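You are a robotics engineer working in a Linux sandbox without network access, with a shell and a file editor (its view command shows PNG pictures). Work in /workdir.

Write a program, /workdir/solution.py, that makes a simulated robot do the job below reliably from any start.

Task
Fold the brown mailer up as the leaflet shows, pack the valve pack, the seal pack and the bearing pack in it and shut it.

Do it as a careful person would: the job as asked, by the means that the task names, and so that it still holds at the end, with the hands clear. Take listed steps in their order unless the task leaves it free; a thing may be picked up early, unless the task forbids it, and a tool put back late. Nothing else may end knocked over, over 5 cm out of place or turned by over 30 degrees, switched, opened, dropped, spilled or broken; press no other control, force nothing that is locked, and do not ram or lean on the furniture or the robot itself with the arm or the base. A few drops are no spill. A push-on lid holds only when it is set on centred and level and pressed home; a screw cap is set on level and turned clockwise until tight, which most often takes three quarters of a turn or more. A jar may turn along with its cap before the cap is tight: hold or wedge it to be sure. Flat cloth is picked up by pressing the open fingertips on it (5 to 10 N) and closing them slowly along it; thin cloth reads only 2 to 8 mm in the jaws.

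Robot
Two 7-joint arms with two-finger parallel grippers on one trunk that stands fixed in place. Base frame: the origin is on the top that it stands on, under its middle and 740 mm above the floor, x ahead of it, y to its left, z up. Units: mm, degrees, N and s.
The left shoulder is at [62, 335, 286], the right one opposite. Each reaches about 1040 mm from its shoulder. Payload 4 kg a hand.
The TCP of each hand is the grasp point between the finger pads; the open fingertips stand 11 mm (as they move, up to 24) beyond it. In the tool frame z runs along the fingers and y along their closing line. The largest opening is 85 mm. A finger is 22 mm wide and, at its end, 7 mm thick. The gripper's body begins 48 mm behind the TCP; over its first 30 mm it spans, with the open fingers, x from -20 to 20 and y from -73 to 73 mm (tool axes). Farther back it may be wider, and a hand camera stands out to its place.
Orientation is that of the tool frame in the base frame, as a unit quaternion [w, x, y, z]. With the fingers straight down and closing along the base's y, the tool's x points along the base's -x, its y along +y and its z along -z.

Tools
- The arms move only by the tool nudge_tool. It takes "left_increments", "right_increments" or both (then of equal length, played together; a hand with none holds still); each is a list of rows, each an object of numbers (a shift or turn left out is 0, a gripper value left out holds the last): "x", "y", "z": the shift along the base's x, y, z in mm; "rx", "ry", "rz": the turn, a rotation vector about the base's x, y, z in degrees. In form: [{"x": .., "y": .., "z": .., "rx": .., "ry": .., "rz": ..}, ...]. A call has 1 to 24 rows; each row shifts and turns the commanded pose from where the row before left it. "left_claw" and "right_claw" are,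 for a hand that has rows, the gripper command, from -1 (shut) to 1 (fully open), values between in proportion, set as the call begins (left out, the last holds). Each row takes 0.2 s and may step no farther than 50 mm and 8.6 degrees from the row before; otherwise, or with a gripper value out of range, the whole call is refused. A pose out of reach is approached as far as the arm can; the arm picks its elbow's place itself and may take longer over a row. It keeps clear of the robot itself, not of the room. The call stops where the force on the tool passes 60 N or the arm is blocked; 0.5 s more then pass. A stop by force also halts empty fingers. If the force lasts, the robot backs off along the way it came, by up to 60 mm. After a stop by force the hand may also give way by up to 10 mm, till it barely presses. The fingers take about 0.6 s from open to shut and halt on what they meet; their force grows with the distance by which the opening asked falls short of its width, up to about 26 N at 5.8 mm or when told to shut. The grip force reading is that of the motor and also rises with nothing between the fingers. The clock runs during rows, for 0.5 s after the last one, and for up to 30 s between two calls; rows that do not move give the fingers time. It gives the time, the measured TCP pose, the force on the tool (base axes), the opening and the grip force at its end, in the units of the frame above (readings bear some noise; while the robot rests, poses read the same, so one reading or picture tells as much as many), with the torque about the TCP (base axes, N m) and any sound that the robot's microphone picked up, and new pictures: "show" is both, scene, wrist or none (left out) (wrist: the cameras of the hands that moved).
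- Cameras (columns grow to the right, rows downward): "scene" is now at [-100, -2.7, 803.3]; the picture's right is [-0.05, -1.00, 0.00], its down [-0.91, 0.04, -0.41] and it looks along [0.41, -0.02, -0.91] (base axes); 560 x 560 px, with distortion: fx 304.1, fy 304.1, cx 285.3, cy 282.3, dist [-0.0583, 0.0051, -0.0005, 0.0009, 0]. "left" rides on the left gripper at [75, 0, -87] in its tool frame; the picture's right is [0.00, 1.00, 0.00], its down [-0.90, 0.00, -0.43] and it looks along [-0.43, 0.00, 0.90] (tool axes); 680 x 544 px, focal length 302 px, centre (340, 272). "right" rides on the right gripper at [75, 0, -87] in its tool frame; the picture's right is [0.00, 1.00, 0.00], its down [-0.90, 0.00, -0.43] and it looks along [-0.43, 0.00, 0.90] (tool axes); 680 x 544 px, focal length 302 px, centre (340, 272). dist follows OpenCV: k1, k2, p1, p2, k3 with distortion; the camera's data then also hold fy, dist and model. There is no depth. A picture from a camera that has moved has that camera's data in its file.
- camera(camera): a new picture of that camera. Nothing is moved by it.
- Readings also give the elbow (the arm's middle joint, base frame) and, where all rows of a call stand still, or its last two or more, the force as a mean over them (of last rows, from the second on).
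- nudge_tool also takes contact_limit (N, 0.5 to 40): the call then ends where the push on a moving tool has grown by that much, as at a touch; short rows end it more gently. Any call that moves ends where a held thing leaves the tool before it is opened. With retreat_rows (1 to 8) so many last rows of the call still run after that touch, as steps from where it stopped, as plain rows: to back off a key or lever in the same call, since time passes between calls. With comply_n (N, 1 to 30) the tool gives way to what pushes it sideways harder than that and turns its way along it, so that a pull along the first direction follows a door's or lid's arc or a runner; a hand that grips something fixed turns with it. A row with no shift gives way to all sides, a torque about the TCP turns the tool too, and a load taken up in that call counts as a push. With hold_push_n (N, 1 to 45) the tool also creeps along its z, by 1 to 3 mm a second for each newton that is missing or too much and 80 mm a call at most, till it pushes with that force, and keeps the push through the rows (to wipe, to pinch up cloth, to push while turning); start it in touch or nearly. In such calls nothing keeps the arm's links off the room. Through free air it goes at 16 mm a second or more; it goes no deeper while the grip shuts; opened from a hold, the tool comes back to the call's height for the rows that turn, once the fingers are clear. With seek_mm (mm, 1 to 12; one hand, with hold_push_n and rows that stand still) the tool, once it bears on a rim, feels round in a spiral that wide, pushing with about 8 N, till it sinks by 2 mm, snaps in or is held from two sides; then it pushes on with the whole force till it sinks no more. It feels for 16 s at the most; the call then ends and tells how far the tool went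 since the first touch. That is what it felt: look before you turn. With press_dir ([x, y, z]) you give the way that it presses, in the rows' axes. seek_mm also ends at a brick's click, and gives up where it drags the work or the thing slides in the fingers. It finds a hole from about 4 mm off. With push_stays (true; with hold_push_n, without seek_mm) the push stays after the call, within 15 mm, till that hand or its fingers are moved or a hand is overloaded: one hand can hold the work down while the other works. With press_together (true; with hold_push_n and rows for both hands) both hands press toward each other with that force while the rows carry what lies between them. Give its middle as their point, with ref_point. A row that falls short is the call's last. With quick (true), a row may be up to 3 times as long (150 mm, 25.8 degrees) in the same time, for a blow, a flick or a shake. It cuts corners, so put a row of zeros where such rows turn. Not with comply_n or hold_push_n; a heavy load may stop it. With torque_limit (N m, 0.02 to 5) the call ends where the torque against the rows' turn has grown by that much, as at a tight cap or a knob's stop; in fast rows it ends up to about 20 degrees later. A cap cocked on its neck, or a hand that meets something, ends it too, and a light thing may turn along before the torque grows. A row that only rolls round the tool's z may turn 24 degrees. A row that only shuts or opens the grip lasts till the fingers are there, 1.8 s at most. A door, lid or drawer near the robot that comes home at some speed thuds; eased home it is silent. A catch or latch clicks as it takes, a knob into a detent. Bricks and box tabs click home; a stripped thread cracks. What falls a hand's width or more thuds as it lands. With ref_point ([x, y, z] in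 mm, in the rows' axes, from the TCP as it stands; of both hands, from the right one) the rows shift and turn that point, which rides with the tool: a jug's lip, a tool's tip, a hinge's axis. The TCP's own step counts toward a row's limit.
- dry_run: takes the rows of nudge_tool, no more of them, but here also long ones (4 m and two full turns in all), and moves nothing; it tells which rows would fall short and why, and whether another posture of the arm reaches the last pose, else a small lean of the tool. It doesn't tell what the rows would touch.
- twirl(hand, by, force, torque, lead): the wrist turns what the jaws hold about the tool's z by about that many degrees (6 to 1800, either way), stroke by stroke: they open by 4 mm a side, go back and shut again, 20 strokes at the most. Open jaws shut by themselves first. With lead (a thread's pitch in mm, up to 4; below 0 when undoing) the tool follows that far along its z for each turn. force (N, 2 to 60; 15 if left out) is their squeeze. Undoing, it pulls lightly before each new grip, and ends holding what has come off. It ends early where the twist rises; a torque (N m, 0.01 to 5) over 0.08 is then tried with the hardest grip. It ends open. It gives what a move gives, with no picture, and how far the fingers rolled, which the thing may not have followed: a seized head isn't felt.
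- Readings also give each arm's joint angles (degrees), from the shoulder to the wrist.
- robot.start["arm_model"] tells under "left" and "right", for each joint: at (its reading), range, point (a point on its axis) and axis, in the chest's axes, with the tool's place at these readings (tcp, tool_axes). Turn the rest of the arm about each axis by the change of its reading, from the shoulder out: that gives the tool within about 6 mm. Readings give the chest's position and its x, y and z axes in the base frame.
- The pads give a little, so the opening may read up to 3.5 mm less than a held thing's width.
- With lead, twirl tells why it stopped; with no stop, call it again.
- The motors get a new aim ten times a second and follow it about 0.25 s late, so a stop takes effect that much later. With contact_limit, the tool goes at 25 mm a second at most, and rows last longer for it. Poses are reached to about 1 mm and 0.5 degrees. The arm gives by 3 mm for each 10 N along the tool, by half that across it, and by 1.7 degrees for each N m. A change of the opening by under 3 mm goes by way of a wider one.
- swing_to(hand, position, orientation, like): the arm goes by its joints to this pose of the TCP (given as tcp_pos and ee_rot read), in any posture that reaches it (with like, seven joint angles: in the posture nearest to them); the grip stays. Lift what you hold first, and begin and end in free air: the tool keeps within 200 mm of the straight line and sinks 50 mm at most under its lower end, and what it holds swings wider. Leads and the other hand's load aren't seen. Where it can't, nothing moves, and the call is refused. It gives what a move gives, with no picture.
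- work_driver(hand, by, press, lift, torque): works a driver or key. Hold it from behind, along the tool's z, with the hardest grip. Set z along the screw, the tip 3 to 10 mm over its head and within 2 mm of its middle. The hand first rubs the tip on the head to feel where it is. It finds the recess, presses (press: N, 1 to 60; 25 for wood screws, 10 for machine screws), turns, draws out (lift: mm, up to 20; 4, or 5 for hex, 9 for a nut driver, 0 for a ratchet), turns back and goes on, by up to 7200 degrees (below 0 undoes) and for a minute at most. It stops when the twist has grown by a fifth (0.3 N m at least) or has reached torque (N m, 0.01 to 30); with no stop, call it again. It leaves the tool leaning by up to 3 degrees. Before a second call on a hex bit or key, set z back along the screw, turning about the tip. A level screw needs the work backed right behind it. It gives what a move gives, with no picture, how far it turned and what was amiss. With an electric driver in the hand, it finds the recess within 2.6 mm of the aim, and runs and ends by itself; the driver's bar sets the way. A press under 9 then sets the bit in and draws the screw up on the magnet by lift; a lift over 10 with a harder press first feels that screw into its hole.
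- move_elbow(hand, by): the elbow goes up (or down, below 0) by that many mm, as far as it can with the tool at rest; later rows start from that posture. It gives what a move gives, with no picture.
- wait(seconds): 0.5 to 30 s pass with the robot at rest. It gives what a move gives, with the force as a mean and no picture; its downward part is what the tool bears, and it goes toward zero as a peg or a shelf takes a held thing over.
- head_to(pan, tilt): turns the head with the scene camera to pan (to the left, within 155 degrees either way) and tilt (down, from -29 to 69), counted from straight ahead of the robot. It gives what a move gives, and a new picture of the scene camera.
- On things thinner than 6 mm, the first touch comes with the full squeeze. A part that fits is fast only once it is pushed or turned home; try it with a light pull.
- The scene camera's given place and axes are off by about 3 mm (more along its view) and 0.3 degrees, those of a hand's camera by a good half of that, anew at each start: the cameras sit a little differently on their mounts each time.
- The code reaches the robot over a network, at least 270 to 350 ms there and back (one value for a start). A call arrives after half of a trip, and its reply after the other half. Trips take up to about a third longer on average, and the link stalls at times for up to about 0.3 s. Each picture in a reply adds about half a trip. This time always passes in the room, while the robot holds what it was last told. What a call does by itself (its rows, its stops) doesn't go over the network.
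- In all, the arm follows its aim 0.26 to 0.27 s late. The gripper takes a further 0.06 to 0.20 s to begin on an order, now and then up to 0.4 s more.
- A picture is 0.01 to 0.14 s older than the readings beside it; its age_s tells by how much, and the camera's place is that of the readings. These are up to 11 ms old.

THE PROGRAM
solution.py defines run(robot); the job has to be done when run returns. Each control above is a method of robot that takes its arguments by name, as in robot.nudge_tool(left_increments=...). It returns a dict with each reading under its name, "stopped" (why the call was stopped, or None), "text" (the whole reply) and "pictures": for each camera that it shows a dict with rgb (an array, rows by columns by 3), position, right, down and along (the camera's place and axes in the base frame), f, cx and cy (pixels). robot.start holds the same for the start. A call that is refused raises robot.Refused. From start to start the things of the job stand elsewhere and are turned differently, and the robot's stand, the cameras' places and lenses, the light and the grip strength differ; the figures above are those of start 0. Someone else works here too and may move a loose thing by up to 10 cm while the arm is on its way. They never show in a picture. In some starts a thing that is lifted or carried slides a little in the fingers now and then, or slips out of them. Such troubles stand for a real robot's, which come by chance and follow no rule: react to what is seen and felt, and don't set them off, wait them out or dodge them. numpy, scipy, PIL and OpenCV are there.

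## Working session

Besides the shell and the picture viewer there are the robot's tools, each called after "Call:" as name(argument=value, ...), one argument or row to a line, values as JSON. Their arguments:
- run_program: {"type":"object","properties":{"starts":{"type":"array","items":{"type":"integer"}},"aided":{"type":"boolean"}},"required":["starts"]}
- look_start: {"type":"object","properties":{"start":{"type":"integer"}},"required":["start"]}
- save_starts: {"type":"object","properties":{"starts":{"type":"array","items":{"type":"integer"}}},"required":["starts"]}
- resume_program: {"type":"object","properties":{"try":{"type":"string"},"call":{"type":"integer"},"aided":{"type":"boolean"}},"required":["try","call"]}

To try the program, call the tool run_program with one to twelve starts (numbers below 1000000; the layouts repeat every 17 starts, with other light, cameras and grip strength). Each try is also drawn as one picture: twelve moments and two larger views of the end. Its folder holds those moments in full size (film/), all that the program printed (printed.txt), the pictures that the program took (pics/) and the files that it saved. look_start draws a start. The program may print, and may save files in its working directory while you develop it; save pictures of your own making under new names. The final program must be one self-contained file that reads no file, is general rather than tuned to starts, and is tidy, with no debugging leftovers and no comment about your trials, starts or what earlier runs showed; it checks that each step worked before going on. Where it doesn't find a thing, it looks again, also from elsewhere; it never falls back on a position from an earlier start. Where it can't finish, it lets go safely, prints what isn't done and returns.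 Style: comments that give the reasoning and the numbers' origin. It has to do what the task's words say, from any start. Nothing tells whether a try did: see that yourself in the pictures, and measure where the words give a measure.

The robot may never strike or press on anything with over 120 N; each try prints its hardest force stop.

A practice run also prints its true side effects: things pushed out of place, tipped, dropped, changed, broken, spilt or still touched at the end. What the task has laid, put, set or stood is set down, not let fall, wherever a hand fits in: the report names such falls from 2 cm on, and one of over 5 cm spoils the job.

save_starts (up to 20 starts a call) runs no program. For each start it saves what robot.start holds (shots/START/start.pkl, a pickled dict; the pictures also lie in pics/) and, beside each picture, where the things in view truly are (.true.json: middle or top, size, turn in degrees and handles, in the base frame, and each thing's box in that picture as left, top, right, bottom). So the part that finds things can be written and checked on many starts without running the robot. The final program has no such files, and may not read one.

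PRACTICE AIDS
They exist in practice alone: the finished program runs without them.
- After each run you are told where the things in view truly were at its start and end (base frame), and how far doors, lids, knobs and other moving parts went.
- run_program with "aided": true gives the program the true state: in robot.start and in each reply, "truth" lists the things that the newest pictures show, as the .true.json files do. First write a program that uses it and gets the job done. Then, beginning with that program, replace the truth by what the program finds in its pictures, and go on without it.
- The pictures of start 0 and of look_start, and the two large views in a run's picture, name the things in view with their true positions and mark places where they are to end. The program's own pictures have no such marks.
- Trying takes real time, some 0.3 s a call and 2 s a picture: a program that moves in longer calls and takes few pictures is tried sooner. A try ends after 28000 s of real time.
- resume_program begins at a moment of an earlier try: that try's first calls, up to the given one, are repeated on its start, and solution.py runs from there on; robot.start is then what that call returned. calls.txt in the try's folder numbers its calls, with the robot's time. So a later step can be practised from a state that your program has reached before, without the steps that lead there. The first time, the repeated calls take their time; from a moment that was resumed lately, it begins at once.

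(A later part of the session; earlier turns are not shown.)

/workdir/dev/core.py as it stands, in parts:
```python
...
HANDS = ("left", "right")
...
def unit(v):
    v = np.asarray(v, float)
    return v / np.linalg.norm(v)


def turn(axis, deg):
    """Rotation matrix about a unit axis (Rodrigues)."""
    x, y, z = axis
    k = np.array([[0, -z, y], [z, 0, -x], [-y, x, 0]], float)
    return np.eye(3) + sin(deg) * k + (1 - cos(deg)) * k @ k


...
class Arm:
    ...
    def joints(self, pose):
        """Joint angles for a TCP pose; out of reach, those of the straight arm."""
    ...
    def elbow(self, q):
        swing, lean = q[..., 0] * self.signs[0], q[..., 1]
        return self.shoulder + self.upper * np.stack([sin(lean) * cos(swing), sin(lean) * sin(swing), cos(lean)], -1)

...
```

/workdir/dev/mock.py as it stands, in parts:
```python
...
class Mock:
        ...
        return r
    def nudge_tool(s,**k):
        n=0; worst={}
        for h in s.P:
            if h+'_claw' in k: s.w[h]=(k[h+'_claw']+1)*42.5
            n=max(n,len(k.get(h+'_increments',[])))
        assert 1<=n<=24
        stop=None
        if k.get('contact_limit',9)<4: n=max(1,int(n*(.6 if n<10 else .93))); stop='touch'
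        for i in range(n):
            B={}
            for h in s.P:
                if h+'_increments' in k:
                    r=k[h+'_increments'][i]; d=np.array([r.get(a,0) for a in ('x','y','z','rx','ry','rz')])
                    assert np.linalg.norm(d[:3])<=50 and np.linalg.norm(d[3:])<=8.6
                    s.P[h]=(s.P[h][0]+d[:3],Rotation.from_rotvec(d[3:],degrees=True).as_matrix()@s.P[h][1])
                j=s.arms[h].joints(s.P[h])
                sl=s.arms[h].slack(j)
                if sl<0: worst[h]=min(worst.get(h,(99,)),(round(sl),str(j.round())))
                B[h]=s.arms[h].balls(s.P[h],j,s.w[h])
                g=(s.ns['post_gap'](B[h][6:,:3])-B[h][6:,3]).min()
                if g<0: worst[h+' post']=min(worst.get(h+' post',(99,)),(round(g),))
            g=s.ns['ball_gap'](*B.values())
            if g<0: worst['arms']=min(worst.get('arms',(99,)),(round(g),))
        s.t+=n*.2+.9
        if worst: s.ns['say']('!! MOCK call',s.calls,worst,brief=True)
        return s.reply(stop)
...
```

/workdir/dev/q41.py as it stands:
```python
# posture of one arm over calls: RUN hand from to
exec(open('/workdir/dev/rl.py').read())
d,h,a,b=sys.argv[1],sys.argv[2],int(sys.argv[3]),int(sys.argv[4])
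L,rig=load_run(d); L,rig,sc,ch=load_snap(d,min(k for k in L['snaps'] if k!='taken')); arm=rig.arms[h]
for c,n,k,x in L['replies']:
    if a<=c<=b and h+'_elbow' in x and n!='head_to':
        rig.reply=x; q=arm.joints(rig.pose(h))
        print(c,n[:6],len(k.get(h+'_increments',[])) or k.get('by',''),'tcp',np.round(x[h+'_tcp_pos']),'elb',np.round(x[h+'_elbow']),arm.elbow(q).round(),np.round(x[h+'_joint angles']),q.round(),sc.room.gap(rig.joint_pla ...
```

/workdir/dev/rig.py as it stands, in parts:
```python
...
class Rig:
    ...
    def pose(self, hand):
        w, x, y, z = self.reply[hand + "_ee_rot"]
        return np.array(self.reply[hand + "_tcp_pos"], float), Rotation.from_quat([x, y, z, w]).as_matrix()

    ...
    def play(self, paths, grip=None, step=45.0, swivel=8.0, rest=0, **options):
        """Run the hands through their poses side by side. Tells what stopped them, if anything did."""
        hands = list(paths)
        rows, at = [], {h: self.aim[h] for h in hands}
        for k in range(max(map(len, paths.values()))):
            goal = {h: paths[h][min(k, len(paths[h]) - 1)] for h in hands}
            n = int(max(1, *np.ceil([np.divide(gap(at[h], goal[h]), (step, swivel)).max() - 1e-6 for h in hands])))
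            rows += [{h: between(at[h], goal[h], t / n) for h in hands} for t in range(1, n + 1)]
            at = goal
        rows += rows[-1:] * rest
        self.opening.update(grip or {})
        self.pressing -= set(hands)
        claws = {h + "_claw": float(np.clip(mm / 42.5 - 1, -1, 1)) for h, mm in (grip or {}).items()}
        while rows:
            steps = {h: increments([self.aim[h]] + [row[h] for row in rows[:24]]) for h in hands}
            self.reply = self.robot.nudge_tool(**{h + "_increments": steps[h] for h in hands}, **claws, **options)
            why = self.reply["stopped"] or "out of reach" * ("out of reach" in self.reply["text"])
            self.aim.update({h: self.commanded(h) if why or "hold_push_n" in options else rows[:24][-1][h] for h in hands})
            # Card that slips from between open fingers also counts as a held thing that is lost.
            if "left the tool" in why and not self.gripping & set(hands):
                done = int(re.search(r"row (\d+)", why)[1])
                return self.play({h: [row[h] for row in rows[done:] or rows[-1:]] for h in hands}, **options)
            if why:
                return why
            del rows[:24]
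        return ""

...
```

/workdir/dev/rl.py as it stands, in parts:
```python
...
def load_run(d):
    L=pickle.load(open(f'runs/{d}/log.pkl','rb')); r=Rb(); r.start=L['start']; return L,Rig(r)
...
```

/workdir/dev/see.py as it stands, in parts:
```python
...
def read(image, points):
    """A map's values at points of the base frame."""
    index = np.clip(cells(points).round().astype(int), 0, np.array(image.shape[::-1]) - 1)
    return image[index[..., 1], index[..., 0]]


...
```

```bash
cd /workdir; sed -n '/^class Arm/,$p' dev/core.py; grep -v '^  ' runs/058_start90/log.txt | cut -c1-200 | head -70
```

```text
class Arm:
    """One arm as a shoulder, elbow and wrist with the elbow kept up; good to a few degrees.

    Its methods take one pose or arrays of them."""

    def __init__(self, start, hand):
        model = start["arm_model"][hand]
        chest, origin = np.array(start["chest axes"]).T, np.array(start["chest position"])
        point = np.array(model["point"]) @ chest.T + origin
        self.shoulder = np.array([*point[0, :2], point[1, 2]])
        self.upper = np.linalg.norm(point[3] - point[1])
        self.fore = np.linalg.norm(point[5] - point[3])
        self.tool = np.linalg.norm(np.array(model["tcp"]) - model["point"][5])
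        self.limits = np.array(model["range"], float)
        # The two arms are mirror images, so their roll joints count opposite ways.
        sense = np.sign(model["axis"][0][2])
        self.signs = np.array([sense, 1, -sense, 1, -sense, 1, -sense])

    def joints(self, pose):
        """Joint angles for a TCP pose; out of reach, those of the straight arm."""
        place, axes = pose
        way = place - self.tool * axes[..., 2] - self.shoulder
        far = np.linalg.norm(way, axis=-1)
        bend = np.arccos(np.clip((far ** 2 - self.upper ** 2 - self.fore ** 2) / (2 * self.upper * self.fore), -1, 1))
        swing = np.arctan2(way[..., 1], way[..., 0])
        lean = np.arccos(way[..., 2] / far) - np.arctan2(self.fore * np.sin(bend), self.upper + self.fore * np.cos(bend))
        x, y, z = np.moveaxis(axes, -2, 0)
        s, c, sf, cf = (f(a)[..., None] for a in (swing, lean + bend) for f in (np.sin, np.cos))
        under, across, along = cf * (c * x + s * y) - sf * z, c * y - s * x, sf * (c * x + s * y) + cf * z
        return self.signs * np.degrees(np.stack(
            [swing, lean, 0 * lean, bend, np.arctan2(across[..., 2], under[..., 2]),
             np.arccos(np.clip(along[..., 2], -1, 1)), np.arctan2(-along[..., 1], along[..., 0])], -1))

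    def pose(self, joints):
        q = joints * self.signs
        upper = Rotation.from_euler("ZY", q[..., :2], degrees=True).as_matrix()
        fore = Rotation.from_euler("ZY", q[..., :2] + q[..., 2:4] * (0, 1), degrees=True).as_matrix()
        axes = fore @ Rotation.from_euler("ZYZ", q[..., 4:] + (0, 0, 180), degrees=True).as_matrix()
        return self.shoulder + self.upper * upper[..., 2] + self.fore * fore[..., 2] + self.tool * axes[..., 2], axes

    def slack(self, q):
        """Way left to the nearest joint limit or to a straight elbow or wrist, roughly in mm at the hand."""
        limits = np.minimum(q - self.limits[:, 0], self.limits[:, 1] - q) * (3, 3, 3, 5, 3, 3, 1.5)
        slack = np.minimum(limits.min(-1), np.minimum(1.5 * (q[..., 3] - 30), 5 * (q[..., 5] - 13)))
        # Along a path, a roll joint that jumps by half a turn has run through its end stop.
        if q.ndim > 1:
            slack[..., 1:][np.abs(np.diff(q, axis=-2)).max(-1) > 150] = -100
        return slack

    def elbow(self, q):
        swing, lean = q[..., 0] * self.signs[0], q[..., 1]
        return self.shoulder + self.upper * np.stack([sin(lean) * cos(swing), sin(lean) * sin(swing), cos(lean)], -1)

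    def balls(self, pose, q, opening):
        """The whole arm as balls (x, y, z, radius), from its foot to the fingers."""
        place, axes = pose
        chain = [self.shoulder * (1, 1, 0.1) + 0 * place, self.shoulder + 0 * place, self.elbow(q),
                 place - self.tool * axes[..., 2], place - 150 * axes[..., 2]]
        links = [a + (b - a) * k / n for a, b, n in zip(chain, chain[1:], (5, 8, 7, 5)) for k in range(n)]
        y, z = opening / 2, reach(opening)
        hand = np.array([(0, 0, -150, 42), (0, 0, -120, 42), (0, 0, -75, 32), (-44, 0, -102, 26),
                         (82, 0, -98, 28), (60, 24, -155, 30), (60, -24, -155, 30)]
                        + [(0, s * a, b, r) for s in (1, -1) for a, b, r in
                           [(48 + y / 4, -68, 24), (y + 16, z - 52, 21), (y + 6, z - 26, 14), (y + 4, z - 8, 13)]])
        middles = np.concatenate([np.stack(links, -2), hand[:, :3] @ np.swapaxes(axes, -1, -2) + place[..., None, :]], -2)
        # The links are 46 mm round; the shoulder's and elbow's housings stand out farther.
        radii = np.array([65 if k in (5, 13) else 46 for k in range(len(links))] + list(hand[:, 3]))
        return np.concatenate([middles, radii[:, None] + 0 * middles[..., :1]], -1)


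def ball_gap(arms, other):
    """Gap from each of a stack of ball sets to all the other balls."""
    other = other.reshape(-1, 4)
    apart = (cdist(arms[..., :3].reshape(-1, 3), other[:, :3]) - other[:, 3]).min(1)
    return (apart.reshape(arms.shape[:-1]) - arms[..., 3]).min(-1)


def post_gap(points):
    """Distance to the head's post: a foot 50 mm round the origin and a rod that leans back."""
    x, y, z = np.moveaxis(points, -1, 0)
    foot = np.sqrt((x - 10) ** 2 + y ** 2 + np.maximum(z - 90, 0) ** 2) - 50
    return np.minimum(foot, np.hypot(x + (z - 100) / 5, y) - 30)
places [253. 398. 200.] [305 240  66] [432. 414.  96.] cpu 24
carry valve pack spare_places [10 24s]
carry seal pack spare_places [25 79s]
carry bearing pack spare_places [40 105s]
prise front [58 138s]
haul [77 167s]
drag [86 184s]
haul [93 200s]
drag [100 217s]
tip_floor [101 218s]
drag [121 261s]
overfold [128 274s]
fold_ear be+ [143 298s]
fold_ear fe+ [159 320s]
fold_ear be- [168 335s]
fold_ear fe- [186 367s]
prise i+ [195 382s]
bend outer_lifting 1 [216 412s]
bend outer_lifting 1 [286 494s]
bend outer_lifting 1 [353 570s]
bend outer_lifting 1 [419 644s]
bend outer_lifting 1 [485 720s]
stand_back [551 795s]
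```

```bash
cd /workdir; python3 dev/q41.py runs/058_start90 right 125 215 | cut -c1-260
```

```text
Traceback (most recent call last):
  File "/workdir/dev/q41.py", line 4, in <module>
    L,rig=load_run(d); L,rig,sc,ch=load_snap(d,min(k for k in L['snaps'] if k!='taken')); arm=rig.arms[h]
          ~~~~~~~~^^^
  File "<string>", line 3, in load_run
FileNotFoundError: [Errno 2] No such file or directory: 'runs/runs/058_start90/log.pkl'
```

```bash
cd /workdir; python3 dev/q41.py 058_start90 right 140 215 | cut -c1-260
```

```text
140 nudge_ 4 tcp [399. 161.  67.] elb [ 319. -104.  523.] [278. -69. 533.] [ 42.  56. -18.  67.   5.  62. 101.] [ 50.  54.  -0.  67. -11.  62. 112.] 248.0 []
144 nudge_  tcp [400. 161.  67.] elb [ 320. -100.  521.] [277. -69. 534.] [ 42.  56. -18.  67.   5.  62. 101.] [ 50.  54.  -0.  67. -11.  62. 111.] 249.0 []
145 nudge_ 8 tcp [297. 196.  38.] elb [234. -43. 540.] [196. -28. 545.] [ 60.  53. -12.  77.  12.  52.  82.] [66. 52. -0. 77. -0. 51. 90.] 351.0 []
149 nudge_ 1 tcp [294. 196.  29.] elb [237. -42. 536.] [196. -24. 541.] [ 60.  54. -12.  77.  12.  50.  82.] [66. 53. -0. 77. -0. 50. 90.] 353.0 []
150 nudge_ 5 tcp [294. 197.  26.] elb [235. -40. 534.] [196. -23. 539.] [ 60.  54. -12.  77.  12.  50.  82.] [66. 53. -0. 77. -0. 50. 90.] 354.0 []
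151 nudge_ 5 tcp [294. 196.  26.] elb [232. -44. 538.] [195. -27. 544.] [ 60.  53. -12.  79.  13.  48.  81.] [66. 52. -0. 80. -0. 47. 90.] 352.0 []
155 nudge_  tcp [294. 196.  26.] elb [232. -44. 538.] [195. -27. 544.] [ 60.  53. -12.  79.  13.  48.  81.] [66. 52. -0. 80. -0. 47. 90.] 352.0 []
156 nudge_  tcp [294. 196.  26.] elb [232. -44. 538.] [195. -27. 544.] [ 60.  53. -12.  79.  13.  48.  81.] [66. 52. -0. 80. -0. 47. 90.] 351.0 []
160 nudge_  tcp [294. 196.  26.] elb [232. -44. 538.] [195. -27. 544.] [ 60.  53. -12.  79.  13.  48.  81.] [66. 52. -0. 80. -0. 47. 90.] 351.0 []
164 nudge_  tcp [294. 196.  26.] elb [232. -44. 538.] [195. -27. 544.] [ 60.  53. -12.  79.  13.  48.  81.] [66. 52. -0. 80. -0. 47. 90.] 351.0 []
165 nudge_  tcp [294. 196.  26.] elb [232. -44. 538.] [195. -27. 544.] [ 60.  53. -12.  79.  13.  48.  81.] [66. 52. -0. 80. -0. 47. 90.] 352.0 []
169 nudge_ 1 tcp [291. 189.  27.] elb [235. -46. 541.] [194. -27. 546.] [ 59.  53. -12.  80.  13.  48.  81.] [66. 52. -0. 80.  0. 48. 90.] 351.0 []
170 nudge_ 1 tcp [290. 188.  39.] elb [230. -48. 549.] [192. -32. 552.] [ 59.  52. -12.  79.  13.  50.  81.] [66. 51. -0. 80.  0. 49. 90.] 349.0 []
171 nudge_ 18 tcp [153. 100. 204.] elb [ 145. -262.  693.] [ 109. -244.  695.] [ 42.  15. -22. 124. -47.  26.  42.] [ 60.  14.  -0. 124. -55.  31.  50.] 262.0 []
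172 nudge_ 5 tcp [142. 125.  57.] elb [ 359. -182.  544.] [ 169. -100.  621.] [ 28.  53. -54. 129. -51. -20.  55.] [  65.   37.   -0.  130. -119.   26.  112.] 167.0 []
173 move_e 101.83862017084402 tcp [142. 125.  57.] elb [ 196. -116.  619.] [ 168. -100.  621.] [ 59.  38.  -8. 130.  57. -22. -63.] [  65.   37.   -0.  130. -118.   26.  111.] 329.0 ['right hand out of reach, approached as far as the arm can: row 1']
177 nudge_  tcp [142. 125.  57.] elb [ 196. -116.  619.] [ 168. -100.  621.] [ 59.  38.  -8. 130.  57. -22. -63.] [  65.   37.   -0.  130. -118.   26.  111.] 329.0 []
178 nudge_  tcp [142. 125.  57.] elb [ 196. -116.  619.] [ 168. -100.  621.] [ 59.  38.  -8. 130.  57. -22. -63.] [  65.   37.   -0.  130. -119.   26.  112.] 329.0 []
182 nudge_ 11 tcp [239. 184.  55.] elb [222. -76. 584.] [222. -82. 584.] [  59.   45.    4.   99.  131.  -38. -133.] [ 57.  45.  -0.  99. -46.  36.  44.] 340.0 []
183 nudge_ 3 tcp [213. 121.  68.] elb [ 216. -123.  617.] [ 209. -117.  617.] [  55.   38.   -0.  112.  128.  -33. -126.] [ 55.  38.  -0. 112. -53.  33.  54.] 312.0 []
187 nudge_ 9 tcp [327.  41.  54.] elb [ 230. -136.  620.] [ 243. -153.  621.] [  50.   37.    8.  112.  137.  -31. -122.] [ 44.  37.  -0. 112. -34.  28.  50.] 289.0 []
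191 nudge_ 11 tcp [306. 151.  58.] elb [197. -82. 595.] [223. -98. 597.] [  62.   42.   12.   99.  140.  -36. -138.] [ 55.  42.  -0.  99. -27.  32.  31.] 353.0 []
192 nudge_ 3 tcp [283.  92.  64.] elb [ 192. -118.  625.] [ 211. -130.  624.] [  59.   37.    9.  111.  137.  -30. -131.] [ 53.  37.  -0. 111. -34.  27.  40.] 330.0 []
196 nudge_  tcp [283.  92.  63.] elb [ 191. -114.  622.] [ 211. -129.  623.] [  59.   37.   10.  111.  137.  -30. -131.] [ 53.  37.  -0. 111. -33.  27.  40.] 331.0 []
197 nudge_ 9 tcp [291. 196.  38.] elb [ 84.  22. 512.] [193. -28. 547.] [  87.   57.   40.   79.  141.  -58. -154.] [66. 52. -0. 78.  0. 50. -1.] 493.0 []
198 move_e 60.42081840650013 tcp [292. 196.  38.] elb [147.  -9. 540.] [193. -28. 547.] [  76.   52.   19.   78.  161.  -52. -168.] [66. 52. -0. 78.  0. 50. -1.] 441.0 ['right hand out of reach, approached as far as the arm can: row 1']
202 nudge_ 1 tcp [293. 195.  28.] elb [145.  -0. 535.] [195. -25. 542.] [  76.   53.   20.   78.  160.  -51. -166.] [66. 52. -0. 78.  0. 49. -1.] 445.0 []
203 nudge_ 5 tcp [293. 195.  26.] elb [143.   1. 534.] [196. -24. 541.] [  77.   54.   20.   78.  159.  -51. -166.] [66. 53. -0. 78. -0. 49. -1.] 446.0 []
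204 nudge_ 5 tcp [293. 195.  26.] elb [142.  -5. 541.] [195. -27. 545.] [  77.   53.   20.   80.  158.  -49. -165.] [66. 52. -0. 80. -0. 47. -1.] 446.0 []
208 nudge_ 5 tcp [293. 195.  26.] elb [143.  -2. 535.] [196. -25. 542.] [  77.   54.   20.   79.  158.  -51. -165.] [66. 52. -0. 79. -0. 48. -1.] 448.0 []
209 nudge_  tcp [293. 195.  26.] elb [143.  -2. 535.] [196. -25. 542.] [  77.   54.   20.   79.  158.  -51. -165.] [66. 52. -0. 79. -0. 48. -1.] 448.0 []
210 nudge_  tcp [293. 195.  26.] elb [143.  -2. 535.] [196. -25. 542.] [  77.   54.   20.   79.  158.  -51. -165.] [66. 52. -0. 79. -0. 48. -1.] 448.0 []
211 nudge_  tcp [293. 195.  26.] elb [143.  -2. 535.] [196. -25. 542.] [  77.   54.   20.   79.  158.  -51. -165.] [66. 52. -0. 79. -0. 48. -1.] 448.0 []
212 nudge_  tcp [293. 195.  26.] elb [143.  -2. 535.] [196. -25. 542.] [  77.   54.   20.   79.  158.  -51. -165.] [66. 52. -0. 79. -0. 48. -1.] 448.0 []
213 nudge_  tcp [293. 195.  26.] elb [143.  -2. 535.] [196. -25. 542.] [  77.   54.   21.   79.  158.  -51. -165.] [66. 52. -0. 79. -0. 48. -1.] 448.0 []
```

```bash
cd /workdir; cat dev/rl.py; cat > dev/q42.py <<'E'
# does a least-norm IK predict the elbow's stray?
exec(open('/workdir/dev/rl.py').read())
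def fk(model,q):
    P,A=np.array(model['point'],float),np.array(model['axis'],float); tcp=np.array(model['tcp'],float)
    for k,a in enumerate(np.subtract(q,model['at'])):
        s=turn(unit(A[k]),a); tcp=(tcp-P[k])@s.T+P[k]
        P[k:],A[k:]=(P[k:]-P[k])@s.T+P[k],A[k:]@s.T
    return P,A,tcp
out=[]
for d in sys.argv[1:]:
    L,rig=load_run(d); prev=None
    for c,n,k,x in L['replies']:
        if 'left_elbow' not in x: continue
        if n=='nudge_tool' and prev is not None and not x['stopped'] and 'hold_push_n' not in k:
            for h in HANDS:
                rows=k.get(h+'_increments')
                if not rows or len(rows)<3: continue
                model=rig.robot.start['arm_model'][h]; q=np.array(prev[h+'_joint angles'],float)
                for r in rows:
                    for _ in range(2):
                        P,A,t=fk(model,q)
                        J=np.vstack([np.cross(A,t-P).T*np.pi/180,A.T])
                        q=q+np.linalg.pinv(J)@np.array([r[a] for a in ('x','y','z','rx','ry','rz')])/2
                e=fk(model,q)[0][3]; e0=fk(model,x[h+'_joint angles'])[0][3]
                arm=rig.arms[h]; rig.reply=x; pl=arm.joints(rig.pose(h)); s1=arm.elbow(pl)-x[h+'_elbow']
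                rig.reply=prev; p0=arm.joints(rig.pose(h)); s0=arm.elbow(p0)-prev[h+'_elbow']
                out.append((d,c,h,len(rows),np.linalg.norm(s0),np.linalg.norm(s1),np.linalg.norm(e-e0),pl[5],x[h+'_joint angles'][5],q[5],abs(pl[4]-p0[4]),abs(pl[0]-p0[0]),abs(pl[6]-p0[6])))
        prev=x
o=np.array([r[3:] for r in out]); print(len(o))
m=o[:,2]-o[:,1]>40
print('big strays',m.sum(),'pred error there',np.percentile(o[m,3],[50,75,90,100]).round(), 'all',np.percentile(o[:,3],[50,75,90,99]).round())
for r in sorted(out,key=lambda r:r[8])[:14]: print(r[:3],np.round(r[3:]))
print()
for r in sorted(out,key=lambda r:-r[5]+r[4])[:14]: print(r[:3],np.round(r[3:]))
E
python3 dev/q42.py 058_start{85,86,87,88,91,92,95,96,98,100,101}
```

```text
exec(open('/workdir/dev/lib2.py').read())
def load_run(d):
    L=pickle.load(open(f'runs/{d}/log.pkl','rb')); r=Rb(); r.start=L['start']; return L,Rig(r)
def texts(L,*calls):
    for c,n,k,x in L['replies']:
        if c in calls: print(c,n,{a:(len(b) if isinstance(b,list) else b) for a,b in k.items()},x['stopped'],'\n',x['text'][:420])
def views_of(d,L,rig,call):
    """the three views of the look that began after this call"""
    lk=[l for l in L['looks'] if l['call']==call][0]; eyes=Eyes(rig); eyes.mounts,eyes.doubt,eyes.levels=lk['mounts'],lk['doubt'],dict(lk['levels'])
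    files={}
    for f in sorted(glob.glob(f'runs/{d}/pics/*.json')):
        if not f.endswith('true.json'): j=json.load(open(f)); files.setdefault((tuple(np.round(j['position'],1)),j.get('age_s')),[]).append(f[:-5]+'.png')
    views=[]
    for c,n,k,x in L['replies']:
        if call<c<=call+3:
            if n=='head_to': rig.reply=x
            for cam,p in x['pictures'].items():
                f=files[tuple(np.round(p['position'],1)),p.get('age_s')]; f=min(f,key=lambda q: abs(int(os.path.basename(q).split('_')[0])-c-8))
                views.append(eyes.view(cam,p|{'rgb':np.array(Image.open(f).convert('RGB'))}))
    return lk,eyes,views
def overlay(views,boxes,name='pics/m.png',w=620,mask=False):
    ims=[]
    for v in views:
        im=v.rgb.copy()
        if mask:
            bad=(v.silhouette(boxes[0])>0)&~v.hidden&~v.card; im[bad]=(255,0,255); im[v.hidden]//=2
        for b,col in zip(boxes,((255,255,0),(0,255,255))):
            for f in b.faces()[::2]: cv2.polylines(im,[np.clip(v.project(f),-5000,5000).round().astype(np.int32)],True,col)
        ims.append(cv2.resize(im,(680,544)) if v.camera!='scene' else cv2.resize(im[120:440,80:480],(680,544)))
    sheet(ims,3,w,name)
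def load_snap(d,call):
    L,rig=load_run(d); s=L['snaps'][call]; S=pickle.load(open(f'runs/{d}/scene.pkl','rb')); sc=Scene(rig); vars(rig).update(s['rig']); rig.reply=s['reply']
    sc.room=Room.__new__(Room); vars(sc.room).update(S['room']); sc.room.table=Rectangle.__new__(Rectangle); vars(sc.room.table).update(S['table']); rig.obstacles.append(sc.room.gap)
    sc.box=Mailer(*s['box']); sc.doubts=s['doubts']; sc.packs={n:Pack(*p[:4]) for n,p in s['packs'].items()}
    return L,rig,sc,Chooser(rig,sc.room)
1669
big strays 137 pred error there [ 5. 11. 21. 60.] all [ 3.  6. 11. 38.]
('058_start98', 174, 'right') [  4.  45. 201.  10.  27. -12. -13.  51.   5.  53.]
('058_start96', 92, 'left') [12.  2. 86. 19. 20. 10.  9. 70. 20. 84.]
('058_start87', 69, 'left') [12.  1. 84. 18. 20. 11. 10. 68. 19. 80.]
('058_start85', 79, 'right') [12. 27. 68. 22. 20. 11. 11. 68. 19. 80.]
('058_start92', 137, 'right') [12. 62. 54. 24. 20. 11. 11. 69. 18. 82.]
('058_start95', 159, 'right') [12. 32. 68. 25. 20. 11. 11. 68. 19. 81.]
('058_start100', 111, 'right') [12. 24. 91. 17. 21. 11. 10. 66. 19. 78.]
('058_start86', 86, 'left') [12. 34. 66. 20. 21. 12. 11. 66. 19. 79.]
('058_start88', 118, 'left') [12. 81. 46. 28. 20. 13. 13. 68. 18. 80.]
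('058_start101', 90, 'right') [12. 65. 51. 24. 20. 13. 13. 66. 18. 79.]
('058_start96', 193, 'right') [ 3. 19. 36.  1. 19. 14. 15.  7.  0.  8.]
('058_start100', 212, 'right') [18.  6. 43.  7. 20. 15. 15. 71. 16.  5.]
('058_start91', 394, 'right') [ 6. 55. 52.  2. 20. 17. 16.  8.  0.  8.]
('058_start86', 182, 'right') [18.  8. 23. 11. 20. 17. 19. 73. 16.  4.]

('058_start101', 79, 'left') [ 10.  18. 240.  12.  70.  93.  94.  26. 103.  62.]
('058_start92', 125, 'left') [ 11.   6. 183.  12.  72.  87.  86.  26.  82.  37.]
('058_start98', 174, 'right') [  4.  45. 201.  10.  27. -12. -13.  51.   5.  53.]
('058_start100', 358, 'right') [ 10.  19. 169.  20.  73.  63.  62.  27.  69.  95.]
('058_start101', 10, 'right') [ 20.  46. 188.   6.  45.  59.  58.   0.  48. 110.]
('058_start100', 329, 'right') [ 20.   8. 133.  11.  82.  86.  86.  15.  93.  14.]
('058_start91', 45, 'right') [  8.  32. 154.  34.  35.  58.  64.  26.   6.  37.]
('058_start101', 301, 'right') [ 21.  46. 167.   4.  42.  54.  55.  12.  90.  45.]
('058_start85', 189, 'left') [ 15.   9. 128.  52.  78.  81.  76.  49.  50.  99.]
('058_start95', 288, 'left') [ 15.  25. 144.  51.  78.  82.  76.  49.  50.  99.]
('058_start98', 126, 'left') [ 12.  28. 146.  36.  40.  20.  22.  41.  15.  67.]
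('058_start100', 10, 'left') [ 20.  38. 152.   5.  65.  68.  68.  11.  63.  54.]
('058_start87', 176, 'left') [ 15.  40. 147.  48.  78.  82.  76.  48.  51.  99.]
('058_start87', 45, 'right') [ 18.  73. 177.   4.  26.  55.  54.  33.  46.  48.]
```

```bash
cd /workdir; for s in 98 96; do grep -v '^  ' runs/058_start$s/log.txt | cut -c1-160 | tr '\n' '|' | cut -c1-1500; echo; grep '!!' runs/058_start$s/log.txt | cut -c1-170; done; grep -n "joint_places\|cramped\|take_posture\|raise_elbow" dev/{core,see,scene,plans,place,job,dbg}.py; sed -n '/^def grips/,/^def /p' dev/plans.py; sed -n '/^def outer_lifting/,/^def /p' dev/plans.py; sed -n '/^def holds/,/^def /p' dev/plans.py
```

```text
places [244. 449. 213.] [345 240  66] [404. 482. 111.] cpu 28|carry valve pack spare_places [11 27s]|carry seal pack spare_places [27 85s]|carry bearing pack spare_places [42 110s]|prise front [57 136s]|haul [78 171s]|drag [87 188s]|haul [94 204s]|drag [101 221s]|tip_floor [102 222s]|drag [124 272s]|overfold [131 286s]|fold_ear be+ [146 311s]|fold_ear fe+ [162 335s]|fold_ear be- [171 350s]|fold_ear fe- [187 380s]|prise i+ [210 422s]|bend outer_lifting 1 [230 452s]|prise i- [252 489s]|bend outer_lifting -1 [273 522s]|bend outer_lifting -1 [276 526s]|bend outer_lifting -1 [279 530s]|bend outer_lifting -1 [282 534s]|bend outer_lifting -1 [285 538s]|stand_back [288 542s]|

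  !! Slip stopped in row 7 (right hand): the arm was blocked (upper arm on something outside); the commanded pose is now the measured one [184 379s]
  !! Slip the arms find no way to work together [273 522s]
  !! Slip the arms find no way to work together [276 526s]
  !! Slip the arms find no way to work together [279 530s]
  !! Slip the arms find no way to work together [282 534s]
  !! Slip the arms find no way to work together [285 538s]
places [ 232. -239.   81.] [325   0  90] [385.  -0.  90.] cpu 15|carry bearing pack spare_places [10 24s]|prise front [33 94s]|haul [54 126s]|drag [62 140s]|tip_floor [63 146s]|drag [90 209s]|overfold [97 219s]|fold_ear be+ [113 244s]|fold_ear fe+ [134 279s]|fold_ear be- [144 295s]|fold_ear fe- [161 321s]|prise i+ [170 336s]|bend outer_lifting 1 [190 367s]|prise i- [210 397s]|bend outer_lifting -1 [231 428s]|stand_back [255 470s]|roll 1 [261 486s]|roll 1 [305 558s]|roll 1 [308 562s]|roll 1 [311 566s]|roll -1 [340 608s]|carry valve pack berths [369 656s]|carry seal pack berths [386 690s]|carry bearing pack berths [404 729s]|fold_wing 1 [422 767s]|fold_wing -1 [439 801s]|bend tuck_folding [457 838s]|bend tuck_folding [476 868s]|push_lid [488 886s]|shut [501 915s]|stand_back [514 938s]|

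  !! Slip the arms find no way to work together [305 558s]
  !! Slip the arms find no way to work together [308 562s]
  !! Slip the other hand has lost its hold [331 595s]
dev/see.py:25:        joints = rig.joint_places(hand)
dev/scene.py:52:            rig.take_posture(hand, 25)
dev/job.py:513:                rig.raise_elbow(hand, 0)
dev/dbg.py:113:@wrapm(Rig,'raise_elbow')
def grips(states, panel, tilts=(0, 15, -15, 30, -30), jaws=GRIP_JAWS):
    """An end panel held between the pads, 33 mm deep, through these states; the first pose is the approach."""
    way, far, places = ENDS[panel]
    along = np.cross(way, W)
    clouds = [state.points(without=[panel]) for state in states]
    plans = []
    for at, tilt, camera in itertools.product(places, tilts, (along, -along)):
        grip = put((far - 33) * way + at * along + HINGE_W * W, turn(W, tilt) @ frame(-way, camera))
        poses = [state.carry(panel, grip) for state in states]
        if clears(poses, 0, clouds) and above_table(poses[:1], jaws, 3):
            poses = [states[0].local(state.place(pose)) for state, pose in zip(states, poses)]
            plans.append(Plan([drawn(poses[0], 50), *poses], jaws, abs(at) / 20 + abs(tilt) / 6))
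    return plans


def wall_pushes(box):
def outer_lifting(box, s):
    """The outer wall lifted by the inner one, which hangs on it.

    Wide jaws take in an inner wall that is up to 18 degrees flatter than the grip, and so the hand stays off the table."""
    outer = box.folds["outer", s]
    roll = max(box.folds["top", s] + box.folds["inner", s], 58 - outer)
    states = [box.folded(side_folds(s, max(a, outer), np.interp(a, (45, 96), (roll, ROLL_LEFT)))) for a in (*range(0, 97, 8), 80, 65, 50)]
    holding = side_holds(s, [box.folded(side_folds(s, 90, 135))])
    return Step(grips(states, ("inner", s), jaws=52.0), holding, side_folds(s, 47, 46))


UPRIGHT = {"front": 90, "back": 90}


def rolling(box, s):
def holds(states, places):
    """Ways to press the card on the table that stay clear of its raised parts in all these states."""
    cloud = np.vstack([state.points() for state in states])
    cloud = cloud[cloud[:, 2] > 6]
    plans = []
    for place, (out, back), camera in itertools.product(
            places, [(0, 0), (12, 0), (-12, 0), (0, 12), (0, -12), (22, 0), (-22, 0), (0, 22), (0, -22), (0, -36)], CAMERAS):
        pose = standing((*place, CARD), lean(out, back, camera))
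        poses = [shifted(pose, 12 * W), shifted(pose, W)]
        if clears(poses, 0, [cloud] * 2, 2):
            cost = np.hypot(*np.subtract(place, places[0])) / 50 + np.hypot(out, back) / 6
            plans.append(Plan(poses, 0, cost, jaws=(0, 0), newtons=34))
    return plans


def side_folds(s, outer, roll):
```

```bash
cd /workdir; cat dev/dbg.py; cat dev/x1.py; cat dev/scene.py
```

```text
# ---- development helpers (not part of the final program)
import pickle, time, traceback, copy
np.set_printoptions(precision=1,suppress=True,linewidth=250)
MOCK=globals().get('MOCK',False)
OVERRIDE=globals().get('OVERRIDE',False)
NAMES={'front wall':'front','back wall':'back','lid':'lid','tuck flap':'tuck'}
for _s,_n in ((1,'right'),(-1,'left')):
    for _a,_b in (('front ear','front ear'),('back ear','back ear'),('outer wall','outer'),('wall top','top'),('inner wall','inner'),('lid wing','wing')): NAMES[f'{_n} {_a}']=(_b,_s)
def short(n): return n if isinstance(n,str) else ''.join(w[0] for w in n[0].split())+'+-'[n[1]<0]
class D: log=None; truth={}; fresh=set(); job=None; looks=[]; calls=0; brief=[]; seen={}; replies=[]; snaps={}
def say(*a,brief=False):
    line=' '.join(map(str,a))
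    if D.log: D.log.write(line+'\n'); D.log.flush()
    if brief: D.brief.append(line)
def now(): return f"[{D.calls} {D.job.rig.reply['time_s']:.0f}s]"
class Rec:
    def __init__(s,r): s.r=r; s.start=r.start; s.Refused=r.Refused; s.note(r.start)
    def note(s,x):
        if x.get('pictures'):
            for t in x.get('truth') or []:
                n=t['name'].replace('brown mailer ',''); D.truth[n]=t; D.fresh.add(n)
    def __getattr__(s,n):
        def f(**k):
            x=getattr(s.r,n)(**k); D.calls+=1; s.note(x)
            if not MOCK: D.replies.append((D.calls,n,k,{a:({c:{i:j for i,j in p.items() if i!='rgb'} for c,p in b.items()} if a=='pictures' and b else b) for a,b in x.items() if a!='arm_model'}))
            return x
        return f
def true_box(old):
    m=D.truth.get('brown mailer') if 'brown mailer' in D.fresh else None
    folds={NAMES[n]:t['now'] for n,t in D.truth.items() if n in NAMES and n in D.fresh}
    return (Mailer(*m['centre'][:2],m['yaw'],old.folds|folds) if m else old.folded(folds)),folds,m
def pack_box(b): return (b.x,b.y,b.yaw,dict(b.folds))
def tilt_of(p):
    a=p[1]; c=a[:,0]; return f"lean({np.degrees(np.arctan2(-a[0,2],-a[2,2])):.0f},{np.degrees(np.arcsin(np.clip(-a[1,2],-1,1))):.0f},{'+-'[int(c[np.abs(c[:2]).argmax()]<0)]}{'uv'[np.abs(c[:2]).argmax()]})@{(p[0]+a@END).round()}"
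def wrapm(cls,name):
    def deco(f):
        old=getattr(cls,name); setattr(cls,name,lambda s,*a,**k: f(old,s,*a,**k))
    return deco
FITS=[]
@wrapm(Eyes,'fit')
def _(old,s,*a,**k):
    f=old(s,*a,**k); FITS.append(f); return f
@wrapm(Scene,'look')
def _(old,s,*a,**k):
    if MOCK: return old(s,*a,**k)
    D.fresh=set(); del FITS[:]; c=D.calls; t=time.process_time()
    rec=dict(call=c,guess=pack_box(s.box),doubts=dict(s.doubts),mounts=s.eyes.mounts,doubt=s.eyes.doubt,levels=dict(s.eyes.levels))
    g=s.box; box=old(s,*a,**k); fit=next((f for f in FITS if f.box is box),FITS[-1]); T,folds,m=true_box(box)
    rec|=dict(fit=pack_box(box),true=pack_box(T),known=list(folds),floor=bool(m)); D.looks.append(rec)
    line=f"  look{now()} ({box.x:.0f},{box.y:.0f},{box.yaw:.0f}) shift {apart(g,box):.0f} edges {fit.edges} stray {fit.stray:.3f} n{len(FITS)} cpu {time.process_time()-t:.1f}"
    ch={n:a for n,a in box.folds.items() if abs(a-D.seen.get(n,0))>2.5 or rec['doubts'].get(n,0)>7}; D.seen|=ch
    line+=' '+' '.join(f"{short(n)}={a:.0f}"+(f"~{fit.spread[n]:.0f}" if fit.spread.get(n,0)>2.5 else '') for n,a in ch.items())
    if D.truth:
        bad={n:a for n,a in folds.items() if abs(a-box.folds[n])>3.5}
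        line+=(f" | err {apart(T,box):.1f}"+(f" tilt {m['tilt']:.0f}" if m['tilt']>2 else '') if m else ' | nofloor')+''.join(f" {short(n)}:{box.folds[n]:.0f}/{a:.0f}" for n,a in bad.items())
        if OVERRIDE:
            big={n:a for n,a in bad.items() if abs(a-box.folds[n])>9 and n[0]!='top' or n[0]=='top' and abs(a-box.folds[n])>25}
            if big or apart(T,box)>7:
                s.box=box=T.folded({n:0 for n in PANELS if n not in s.doubts and abs(T.folds[n])<6}); line+=' OVERRIDE'; D.brief.append(f'OVR{D.calls}')
    say(line); return box
@wrapm(Rig,'play')
def _(old,s,paths,*a,**k):
    r=old(s,paths,*a,**k); m=D.job.scene.box
    if m and not MOCK:
        extra=[l[:90] for l in s.reply['text'].split('\n') if any(w in l for w in ('sound','hear','click','reach','itself','crack'))]+[str(s.reply['stopped'])[:110]]*bool(s.reply['stopped'])
        say('   ',now(),*[f"{h[0]}{m.from_base(s.point(h,(0,0,reach(s.opening[h])))).round()} F{s.force(h)@m.axes} w{s.width(h)}" for h in paths],*extra)
    return r
@wrapm(Job,'approach')
def _(old,s,step):
    try: w=old(s,step)
    except Trouble as e:
        say('  approach failed:',e,len(step.plans),len(step.holds),[(round(p.score),p.hand) for p in s.chooser.pairings(step,s.scene.box)][:8]); raise
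    say(f"  way{now()} {w.score:.0f}",w.hand,tilt_of(w.plan.poses[0]),'hold',tilt_of(w.hold.poses[-1])); return w
@wrapm(Chooser,'places')
def _(old,s,box):
    t=time.process_time(); w,p=old(s,box); say('places',*[np.round([b.x,b.y,b.yaw]) for b in (box,w,p)],'cpu',round(time.process_time()-t)); return w,p
def pack_line(s,name):
    p=s.packs.get(name); t=D.truth.get(name) if name in D.fresh else None
    return f"{name} {p and np.round(p[:3])} {p and p.size} true {t and np.round([*t['centre'],t['yaw']])}"
@wrapm(Scene,'search')
def _(old,s,name,*a):
    D.fresh=set(); c=D.calls; r=old(s,name,*a); say('  search',now(),D.calls-c,pack_line(s,name)); return r
@wrapm(Job,'reach_over')
def _(old,s,*a):
    r=old(s,*a)
    if r: h,g,t=r; say('  grasp',h,g.jaws,tilt_of(g.poses[0]),'to',t[0].round())
    else: say('  no arm can move it')
    return r
@wrapm(Rig,'route')
def _(old,s,goals,*a):
    t=time.process_time(); r=old(s,goals,*a); t=time.process_time()-t
    if r is None:
        for h,p in goals.items():
            o=s.survey(OTHER[h],stack([s.pose(OTHER[h])]),0)[1]; say('   margins',h,s.margins(h,stack([s.pose(h)]),s.opening[h],o,a[0]),s.margins(h,stack([p]),s.opening[h],o,a[0]))
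    if r is None or t>4: say('  route','FAILED' if r is None else 'slow',round(t),{h:p[0].round() for h,p in goals.items()})
    return r
@wrapm(Scene,'survey')
def _(old,s):
    old(s)
    for n in PACK_SIZES: say(' ',pack_line(s,n))
    if not MOCK: pickle.dump(dict(table=vars(s.room.table),room={k:v for k,v in vars(s.room).items() if k!='table'},box=(s.box.x,s.box.y,s.box.yaw),packs={n:tuple(p) for n,p in s.packs.items()},reply={k:v for k,v in s.rig.reply.items() if k!='pictures'}),open('scene.pkl','wb'))
def action(name):
    @wrapm(Job,name)
    def _(old,s,*a):
        label=' '.join([name]+[getattr(x,'__name__',None) or (short(x) if isinstance(x,(str,tuple)) and name not in('drag','tip_floor') else str(x) if isinstance(x,int) else '') for x in a]).strip()
        if name=='tip_floor': say('  tip',round(a[0].score),a[0].hand,tilt_of(a[0].plan.poses[1]),'hold',tilt_of(a[0].hold.poses[-1]))
        say(label,now()); D.brief.append(label.replace(' pack','').replace(' ','_'))
        try: return old(s,*a)
        except Trouble as e: say('  !!',type(e).__name__,e,now()); D.brief.append(f'!!({str(e)[:50]})@{D.calls}'); raise
for _n in 'swing prise haul drag tip_floor overfold fold_ear bend roll carry fold_wing shut push_lid stand_back'.split(): action(_n)
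@wrapm(Rig,'raise_elbow')
def _(old,s,h,*x):
    c,t=D.calls,s.reply['time_s']; off=lambda: np.linalg.norm(s.arms[h].elbow(s.arms[h].joints(s.pose(h)))-s.reply[h+'_elbow']); a=off(); p=s.pose(h)
    old(s,h,*x)
    if D.calls>c or a>60: say('    elbow',now(),h,round(a),'->',round(off()),f"{s.reply['time_s']-t:.1f}s tool {gap(p,s.pose(h))[0]:.1f}",s.reply['stopped'] or '')
def snap(j):
    sc,r=j.scene,j.rig
    if MOCK or not sc.box: return
    D.snaps[D.calls]=dict(box=pack_box(sc.box),work=j.work and pack_box(j.work),doubts=dict(sc.doubts),packs={n:tuple(p) for n,p in sc.packs.items()},eyes=(sc.eyes.mounts,sc.eyes.doubt,dict(sc.eyes.levels)),
        rig={k:copy.deepcopy(getattr(r,k)) for k in 'aim opening pressing gripping laden'.split()},hold=j.hold and tuple(j.hold),reply={k:v for k,v in r.reply.items() if k!='pictures'})
    D.snaps['taken']=j.taken
for _n in ('attempt','pack'):
    @wrapm(Job,_n)
    def _(old,s,*a):
        snap(s); return old(s,*a)
def restore(robot,folder,call):
    L=pickle.load(open(f'/workdir/runs/{folder}/log.pkl','rb')); d=L['snaps'][call]; S=pickle.load(open(f'/workdir/runs/{folder}/scene.pkl','rb')); pickle.dump(S,open('scene.pkl','wb'))
    robot.start=L['start']; D.calls=call
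    j=Job(robot); sc,r=j.scene,j.rig; vars(r).update(d['rig']); r.reply=d['reply']; j.hold=d['hold'] and Plan(*d['hold']); j.taken=L['snaps']['taken']
    sc.room=Room.__new__(Room); vars(sc.room).update(S['room']); sc.room.table=Rectangle.__new__(Rectangle); vars(sc.room.table).update(S['table']); r.obstacles.append(lambda p: sc.room.gap(p))
    sc.box=sc.seen=Mailer(*d['box']); j.work=d.get('work') and Mailer(*d['work']); sc.doubts=d['doubts']; sc.packs={n:Pack(*p[:4]) for n,p in d['packs'].items()}; sc.eyes.mounts,sc.eyes.doubt,sc.eyes.levels=d['eyes']; j.chooser=Chooser(r,sc.room)
    return j
def resumed(robot):
    j=restore(robot,*RESUME[:2])
    try: RESUME[2](j)
    except Trouble as e: print('Stopped',e)
    j.stand_back()
_run=resumed if 'RESUME' in globals() else run
_init=Job.__init__
def _keep(s,r): _init(s,r); D.job=s
Job.__init__=_keep
def run(robot):
    D.log=open(globals().get('LOG','log.txt'),'w'); t=time.process_time()
    try: _run(Rec(robot))
    except Exception: say(traceback.format_exc()); print(traceback.format_exc()[-900:])
    finally:
        if not MOCK: pickle.dump(dict(looks=D.looks,replies=D.replies,snaps=D.snaps,start={k:v for k,v in D.job.rig.robot.start.items() if k!='pictures'}),open('log.pkl','wb'))
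        print(' '.join(D.brief[-globals().get('TAIL',8):]),now(),'cpu',round(time.process_time()-t))

def _exp(j):
    old=Rig.stroke
    def truth(s,tag):
        h=[h for h in HANDS if h in s.pressing][0]
        D.fresh=set(); s.picture(h); s.picture('scene'); T,f,m=true_box(j.scene.box)
        say('  T',tag,now(),np.round([T.x,T.y,T.yaw],1),'tilt',m and m['tilt'],{short(n):round(a) for n,a in f.items() if n in('front','back') or n in EARS and n[1]<0 or n[0] in('outer','inner') and n[1]>0},'tip',T.from_base(s.point(h,(0,0,reach(s.width(h))))).round(1),'w',s.width(h),s.force(h)@T.axes)
    def stroke(s,hand,poses,grip=None,**k):
        if s.pressing and len(poses)>3:
            truth(s,'before')
            for p in poses: old(s,hand,[p],grip,**k); truth(s,'')
        else: old(s,hand,poses,grip,**k)
    Rig.stroke=stroke
    j.attempt(j.roll,1)
RESUME=('055_start83',271,_exp)


# --------------------------------------------------------------- the scene

# A pack counts as found from SURE on. A fit is poor if more than STRAY of its outline shows no card;
# the finished box is smaller, and its shaded inside shows little colour.
SURE, STRAY = 0.5, 0.06
# Degrees by which a fold may be off: of a panel that was just worked on, and of one that is locked in.
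MOVED, LOCKED = 15.0, 1.5
# The same in mm for the place: of a mailer that was held or left alone, and of one that has slid.
STAYED, SLID = 1.5, 6.0


def is_good(fit):
    return fit.stray < STRAY * (1 + fit.box.rolled()) and fit.edges > 60


def preferred(views, fit, other):
    """The fit that was expected, unless the other takes in a tenth more card, or some more and fits clearly more edges."""
    own, gain = agreement(views, fit.box), agreement(views, other.box) - agreement(views, fit.box)
    return other if gain > 0.1 * abs(own) or gain > 0 and other.edges > 1.15 * fit.edges else fit


class Scene:
    """What is known of the room, the mailer and the packs that lie about, and the looks that keep it true."""

    def __init__(self, rig):
        self.rig, self.eyes = rig, Eyes(rig)
        self.room, self.box, self.packs = None, None, {}
        # box is the mailer as expected, seen the mailer at the last look that fitted well.
        self.seen, self.in_doubt, self.doubts = None, False, {}

    def cloud(self, without=None):
        """Points on all that a hand could brush."""
        return np.vstack([self.box.to_base(self.box.points()), *(pack.points() for name, pack in self.packs.items() if name != without)])

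    def head_view(self, pan, tilt=60):
        return self.eyes.view("scene", self.rig.turn_head(pan, tilt))

    def head_to(self, point):
        """The head turns about an axis 160 mm behind the origin, 800 mm up."""
        x, y = point[0] + 160, point[1]
        return self.head_view(np.degrees(np.arctan2(y, x)), min(np.degrees(np.arctan2(800, np.hypot(x, y) - 60)), 68))

    def panorama(self):
        return [self.head_view(pan) for pan in (-125, -60, 125, 60, 0)]

    def survey(self):
        rig, eyes = self.rig, self.eyes
        views = [eyes.view(camera, rig.robot.start["pictures"][camera]) for camera in CAMERA_NAMES]
        for hand in HANDS:
            rig.take_posture(hand, 25)
        for _ in range(2):
            views += self.panorama()
            table = find_table([view for view in views if view.camera == "scene"])
            self.box = table and find_blank(views, table)
            if self.box:
                break
            # The arms may hide it: they go straight up, and all cameras look again.
            rig.play({hand: [shifted(rig.aim[hand], 120 * W)] for hand in HANDS})
            views += [eyes.view(hand) for hand in HANDS]
        else:
            raise Trouble("the mailer is not in sight")
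        eyes.learn_colours(views, self.box)
        fit = eyes.fit(views, self.box, {}, 8)
        eyes.adopt(fit)
        self.box = self.seen = fit.box
        self.room = Room([view for view in views if view.camera == "scene"], table, self.box)
        rig.obstacles.append(lambda points: self.room.gap(points))
        # From where they wait, the arms hide other parts of the table.
        self.park()
        views += [self.head_to(foot) for foot, *_ in self.room.leaflets if foot[0] > 0] + [eyes.view(hand) for hand in HANDS]
        self.room = Room([view for view in views if view.camera == "scene"], table, self.box)
        self.find_packs(PACK_SIZES, itertools.chain([views], self.tour()))

    def park(self, hands=HANDS):
        return self.rig.go({hand: pose for hand in hands if (pose := self.rig.parked(hand))}, self.cloud())

    def expect(self, folds, doubt=MOVED):
        """Take these creases to be folded about so till the next look. Those that were never bent stay flat."""
        self.box = self.box.folded(folds)
        self.doubts |= {name: doubt for name, angle in folds.items() if angle}

    def look(self):
        """Find the mailer's place and folds anew, starting from what is expected."""
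        eyes = self.eyes
        views = [self.head_to(self.box.origin), *map(eyes.view, HANDS)]
        fit = preferred(views, *(self.fitted(views, self.box, far) for far in (STAYED, SLID)))
        if is_good(fit) and fit.edges > 150 and not any(self.box.folds[ear] for ear in EARS):
            eyes.adopt(fit)
        guesses = self.other_guesses(views)
        while not is_good(fit) and (guess := next(guesses, None)):
            fit = preferred(views, fit, self.fitted(views, guess, SLID))
        # Card creeps, a panel may still lean on the finger that bent it, and what stays hidden stays in doubt.
        self.doubts |= {name: max(np.hypot(fit.spread[name], 2.5), 0.6 * doubt) for name, doubt in self.doubts.items()
                        if doubt > LOCKED and fit.spread[name] < 3.3}
        self.doubts = {name: doubt for name, doubt in self.doubts.items() if name not in EARS}
        self.box, self.in_doubt = fit.box, not is_good(fit)
        self.seen = self.seen if self.in_doubt else self.box
        return self.box

    def other_guesses(self, views):
        """The last step may have come to nothing, the mailer may have slid, or someone may have moved it."""
        earlier = [self.seen] * (self.seen is not self.box)
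        yield from earlier
        yield climbed(views, self.box)
        if not any(self.seen.folds.values()) and (blank := find_blank(views, self.room.table)):
            yield blank.folded(self.box.folds)
        for box in [self.box, *earlier]:
            yield climbed(views, sought(views, box))

    def fitted(self, views, guess, far):
        """The better of two fits: from the guess, and from the folds that a sweep of each doubtful panel finds."""
        other = guess
        for name in PANELS:
            if self.doubts.get(name, 0) > MOVED / 2:
                found = swept(views, other, name)
                # From 45 degrees on an ear is seen against other card; then the way it was folded tells more than its outline.
                if name not in EARS or found.folds[name] < 45:
                    other = found
        guesses = [guess, other][:1 + (max(abs(other.folds[name] - guess.folds[name]) for name in PANELS) > 10)]
        loose = {name: min(doubt, 4) if name in EARS else doubt for name, doubt in self.doubts.items()}
        fits = [self.eyes.fit(views, box, loose, far) for box in guesses]
        return max(fits, key=lambda fit: agreement(views, fit.box))

    def tour(self):
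        """Views from ever new places: each hand looks into the box, if that stands, and down all round its arm's foot."""
        places = [(hand, self.rig.overhead(hand, bearing, 380, 240)) for bearing in (0, 65, -50, 130) for hand in HANDS]
        if self.box.rolled():
            inside = [(hand, self.box.place(((0, 0, 130), frame(-W, side)))) for hand in HANDS for side in (U, -U, -V)]
            places.insert(0, max(inside, key=lambda item: self.rig.survey(item[0], stack(item[1:]), 85)[0][0]))
        for hand, pose in places:
            if self.rig.go({hand: pose}, self.cloud()):
                yield [self.eyes.view(hand), self.head_to(pose[0])]

    def search(self, name, last=None):
        """A pack, looked for from where the hands are and then from elsewhere; it may have been moved or have tumbled."""
        rig = self.rig
        near = last[:2] if last else min((rig.pose(hand)[0] for hand in HANDS), key=lambda place: place[2])
        views = [*map(self.eyes.view, HANDS), self.head_to(near)]
        pack, odds = fit_pack(views, name, [last[:2]], self.room.open, last.size != PACK_SIZES[name]) if last else (None, 0)
        if odds > SURE:
            self.packs[name] = pack
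        else:
            self.find_packs([name], itertools.chain([views], self.tour()), tumbled=True)
        return self.packs.get(name)

    def rule_out(self, name):
        """What no arm can get to may be something else that looks like the pack, so that spot is searched no more."""
        self.room.open &= ~grown(painted([self.packs.pop(name).footprint()]), 3)

    def find_packs(self, names, looks, tumbled=False):
        """Go on looking till each of these packs has been seen well; failing that, the best sight of it counts."""
        sure = dict.fromkeys(names, 0)
        for name in names:
            self.packs.pop(name, None)
        for views in looks:
            seeds = pack_seeds(views, self.room.open)
            for name in [name for name in names if sure[name] < SURE]:
                pack, odds = fit_pack(views, name, seeds, self.room.open, tumbled)
                if pack and odds > sure[name]:
                    self.packs[name], sure[name] = pack, odds
            if min(sure.values()) >= SURE:
                return
```

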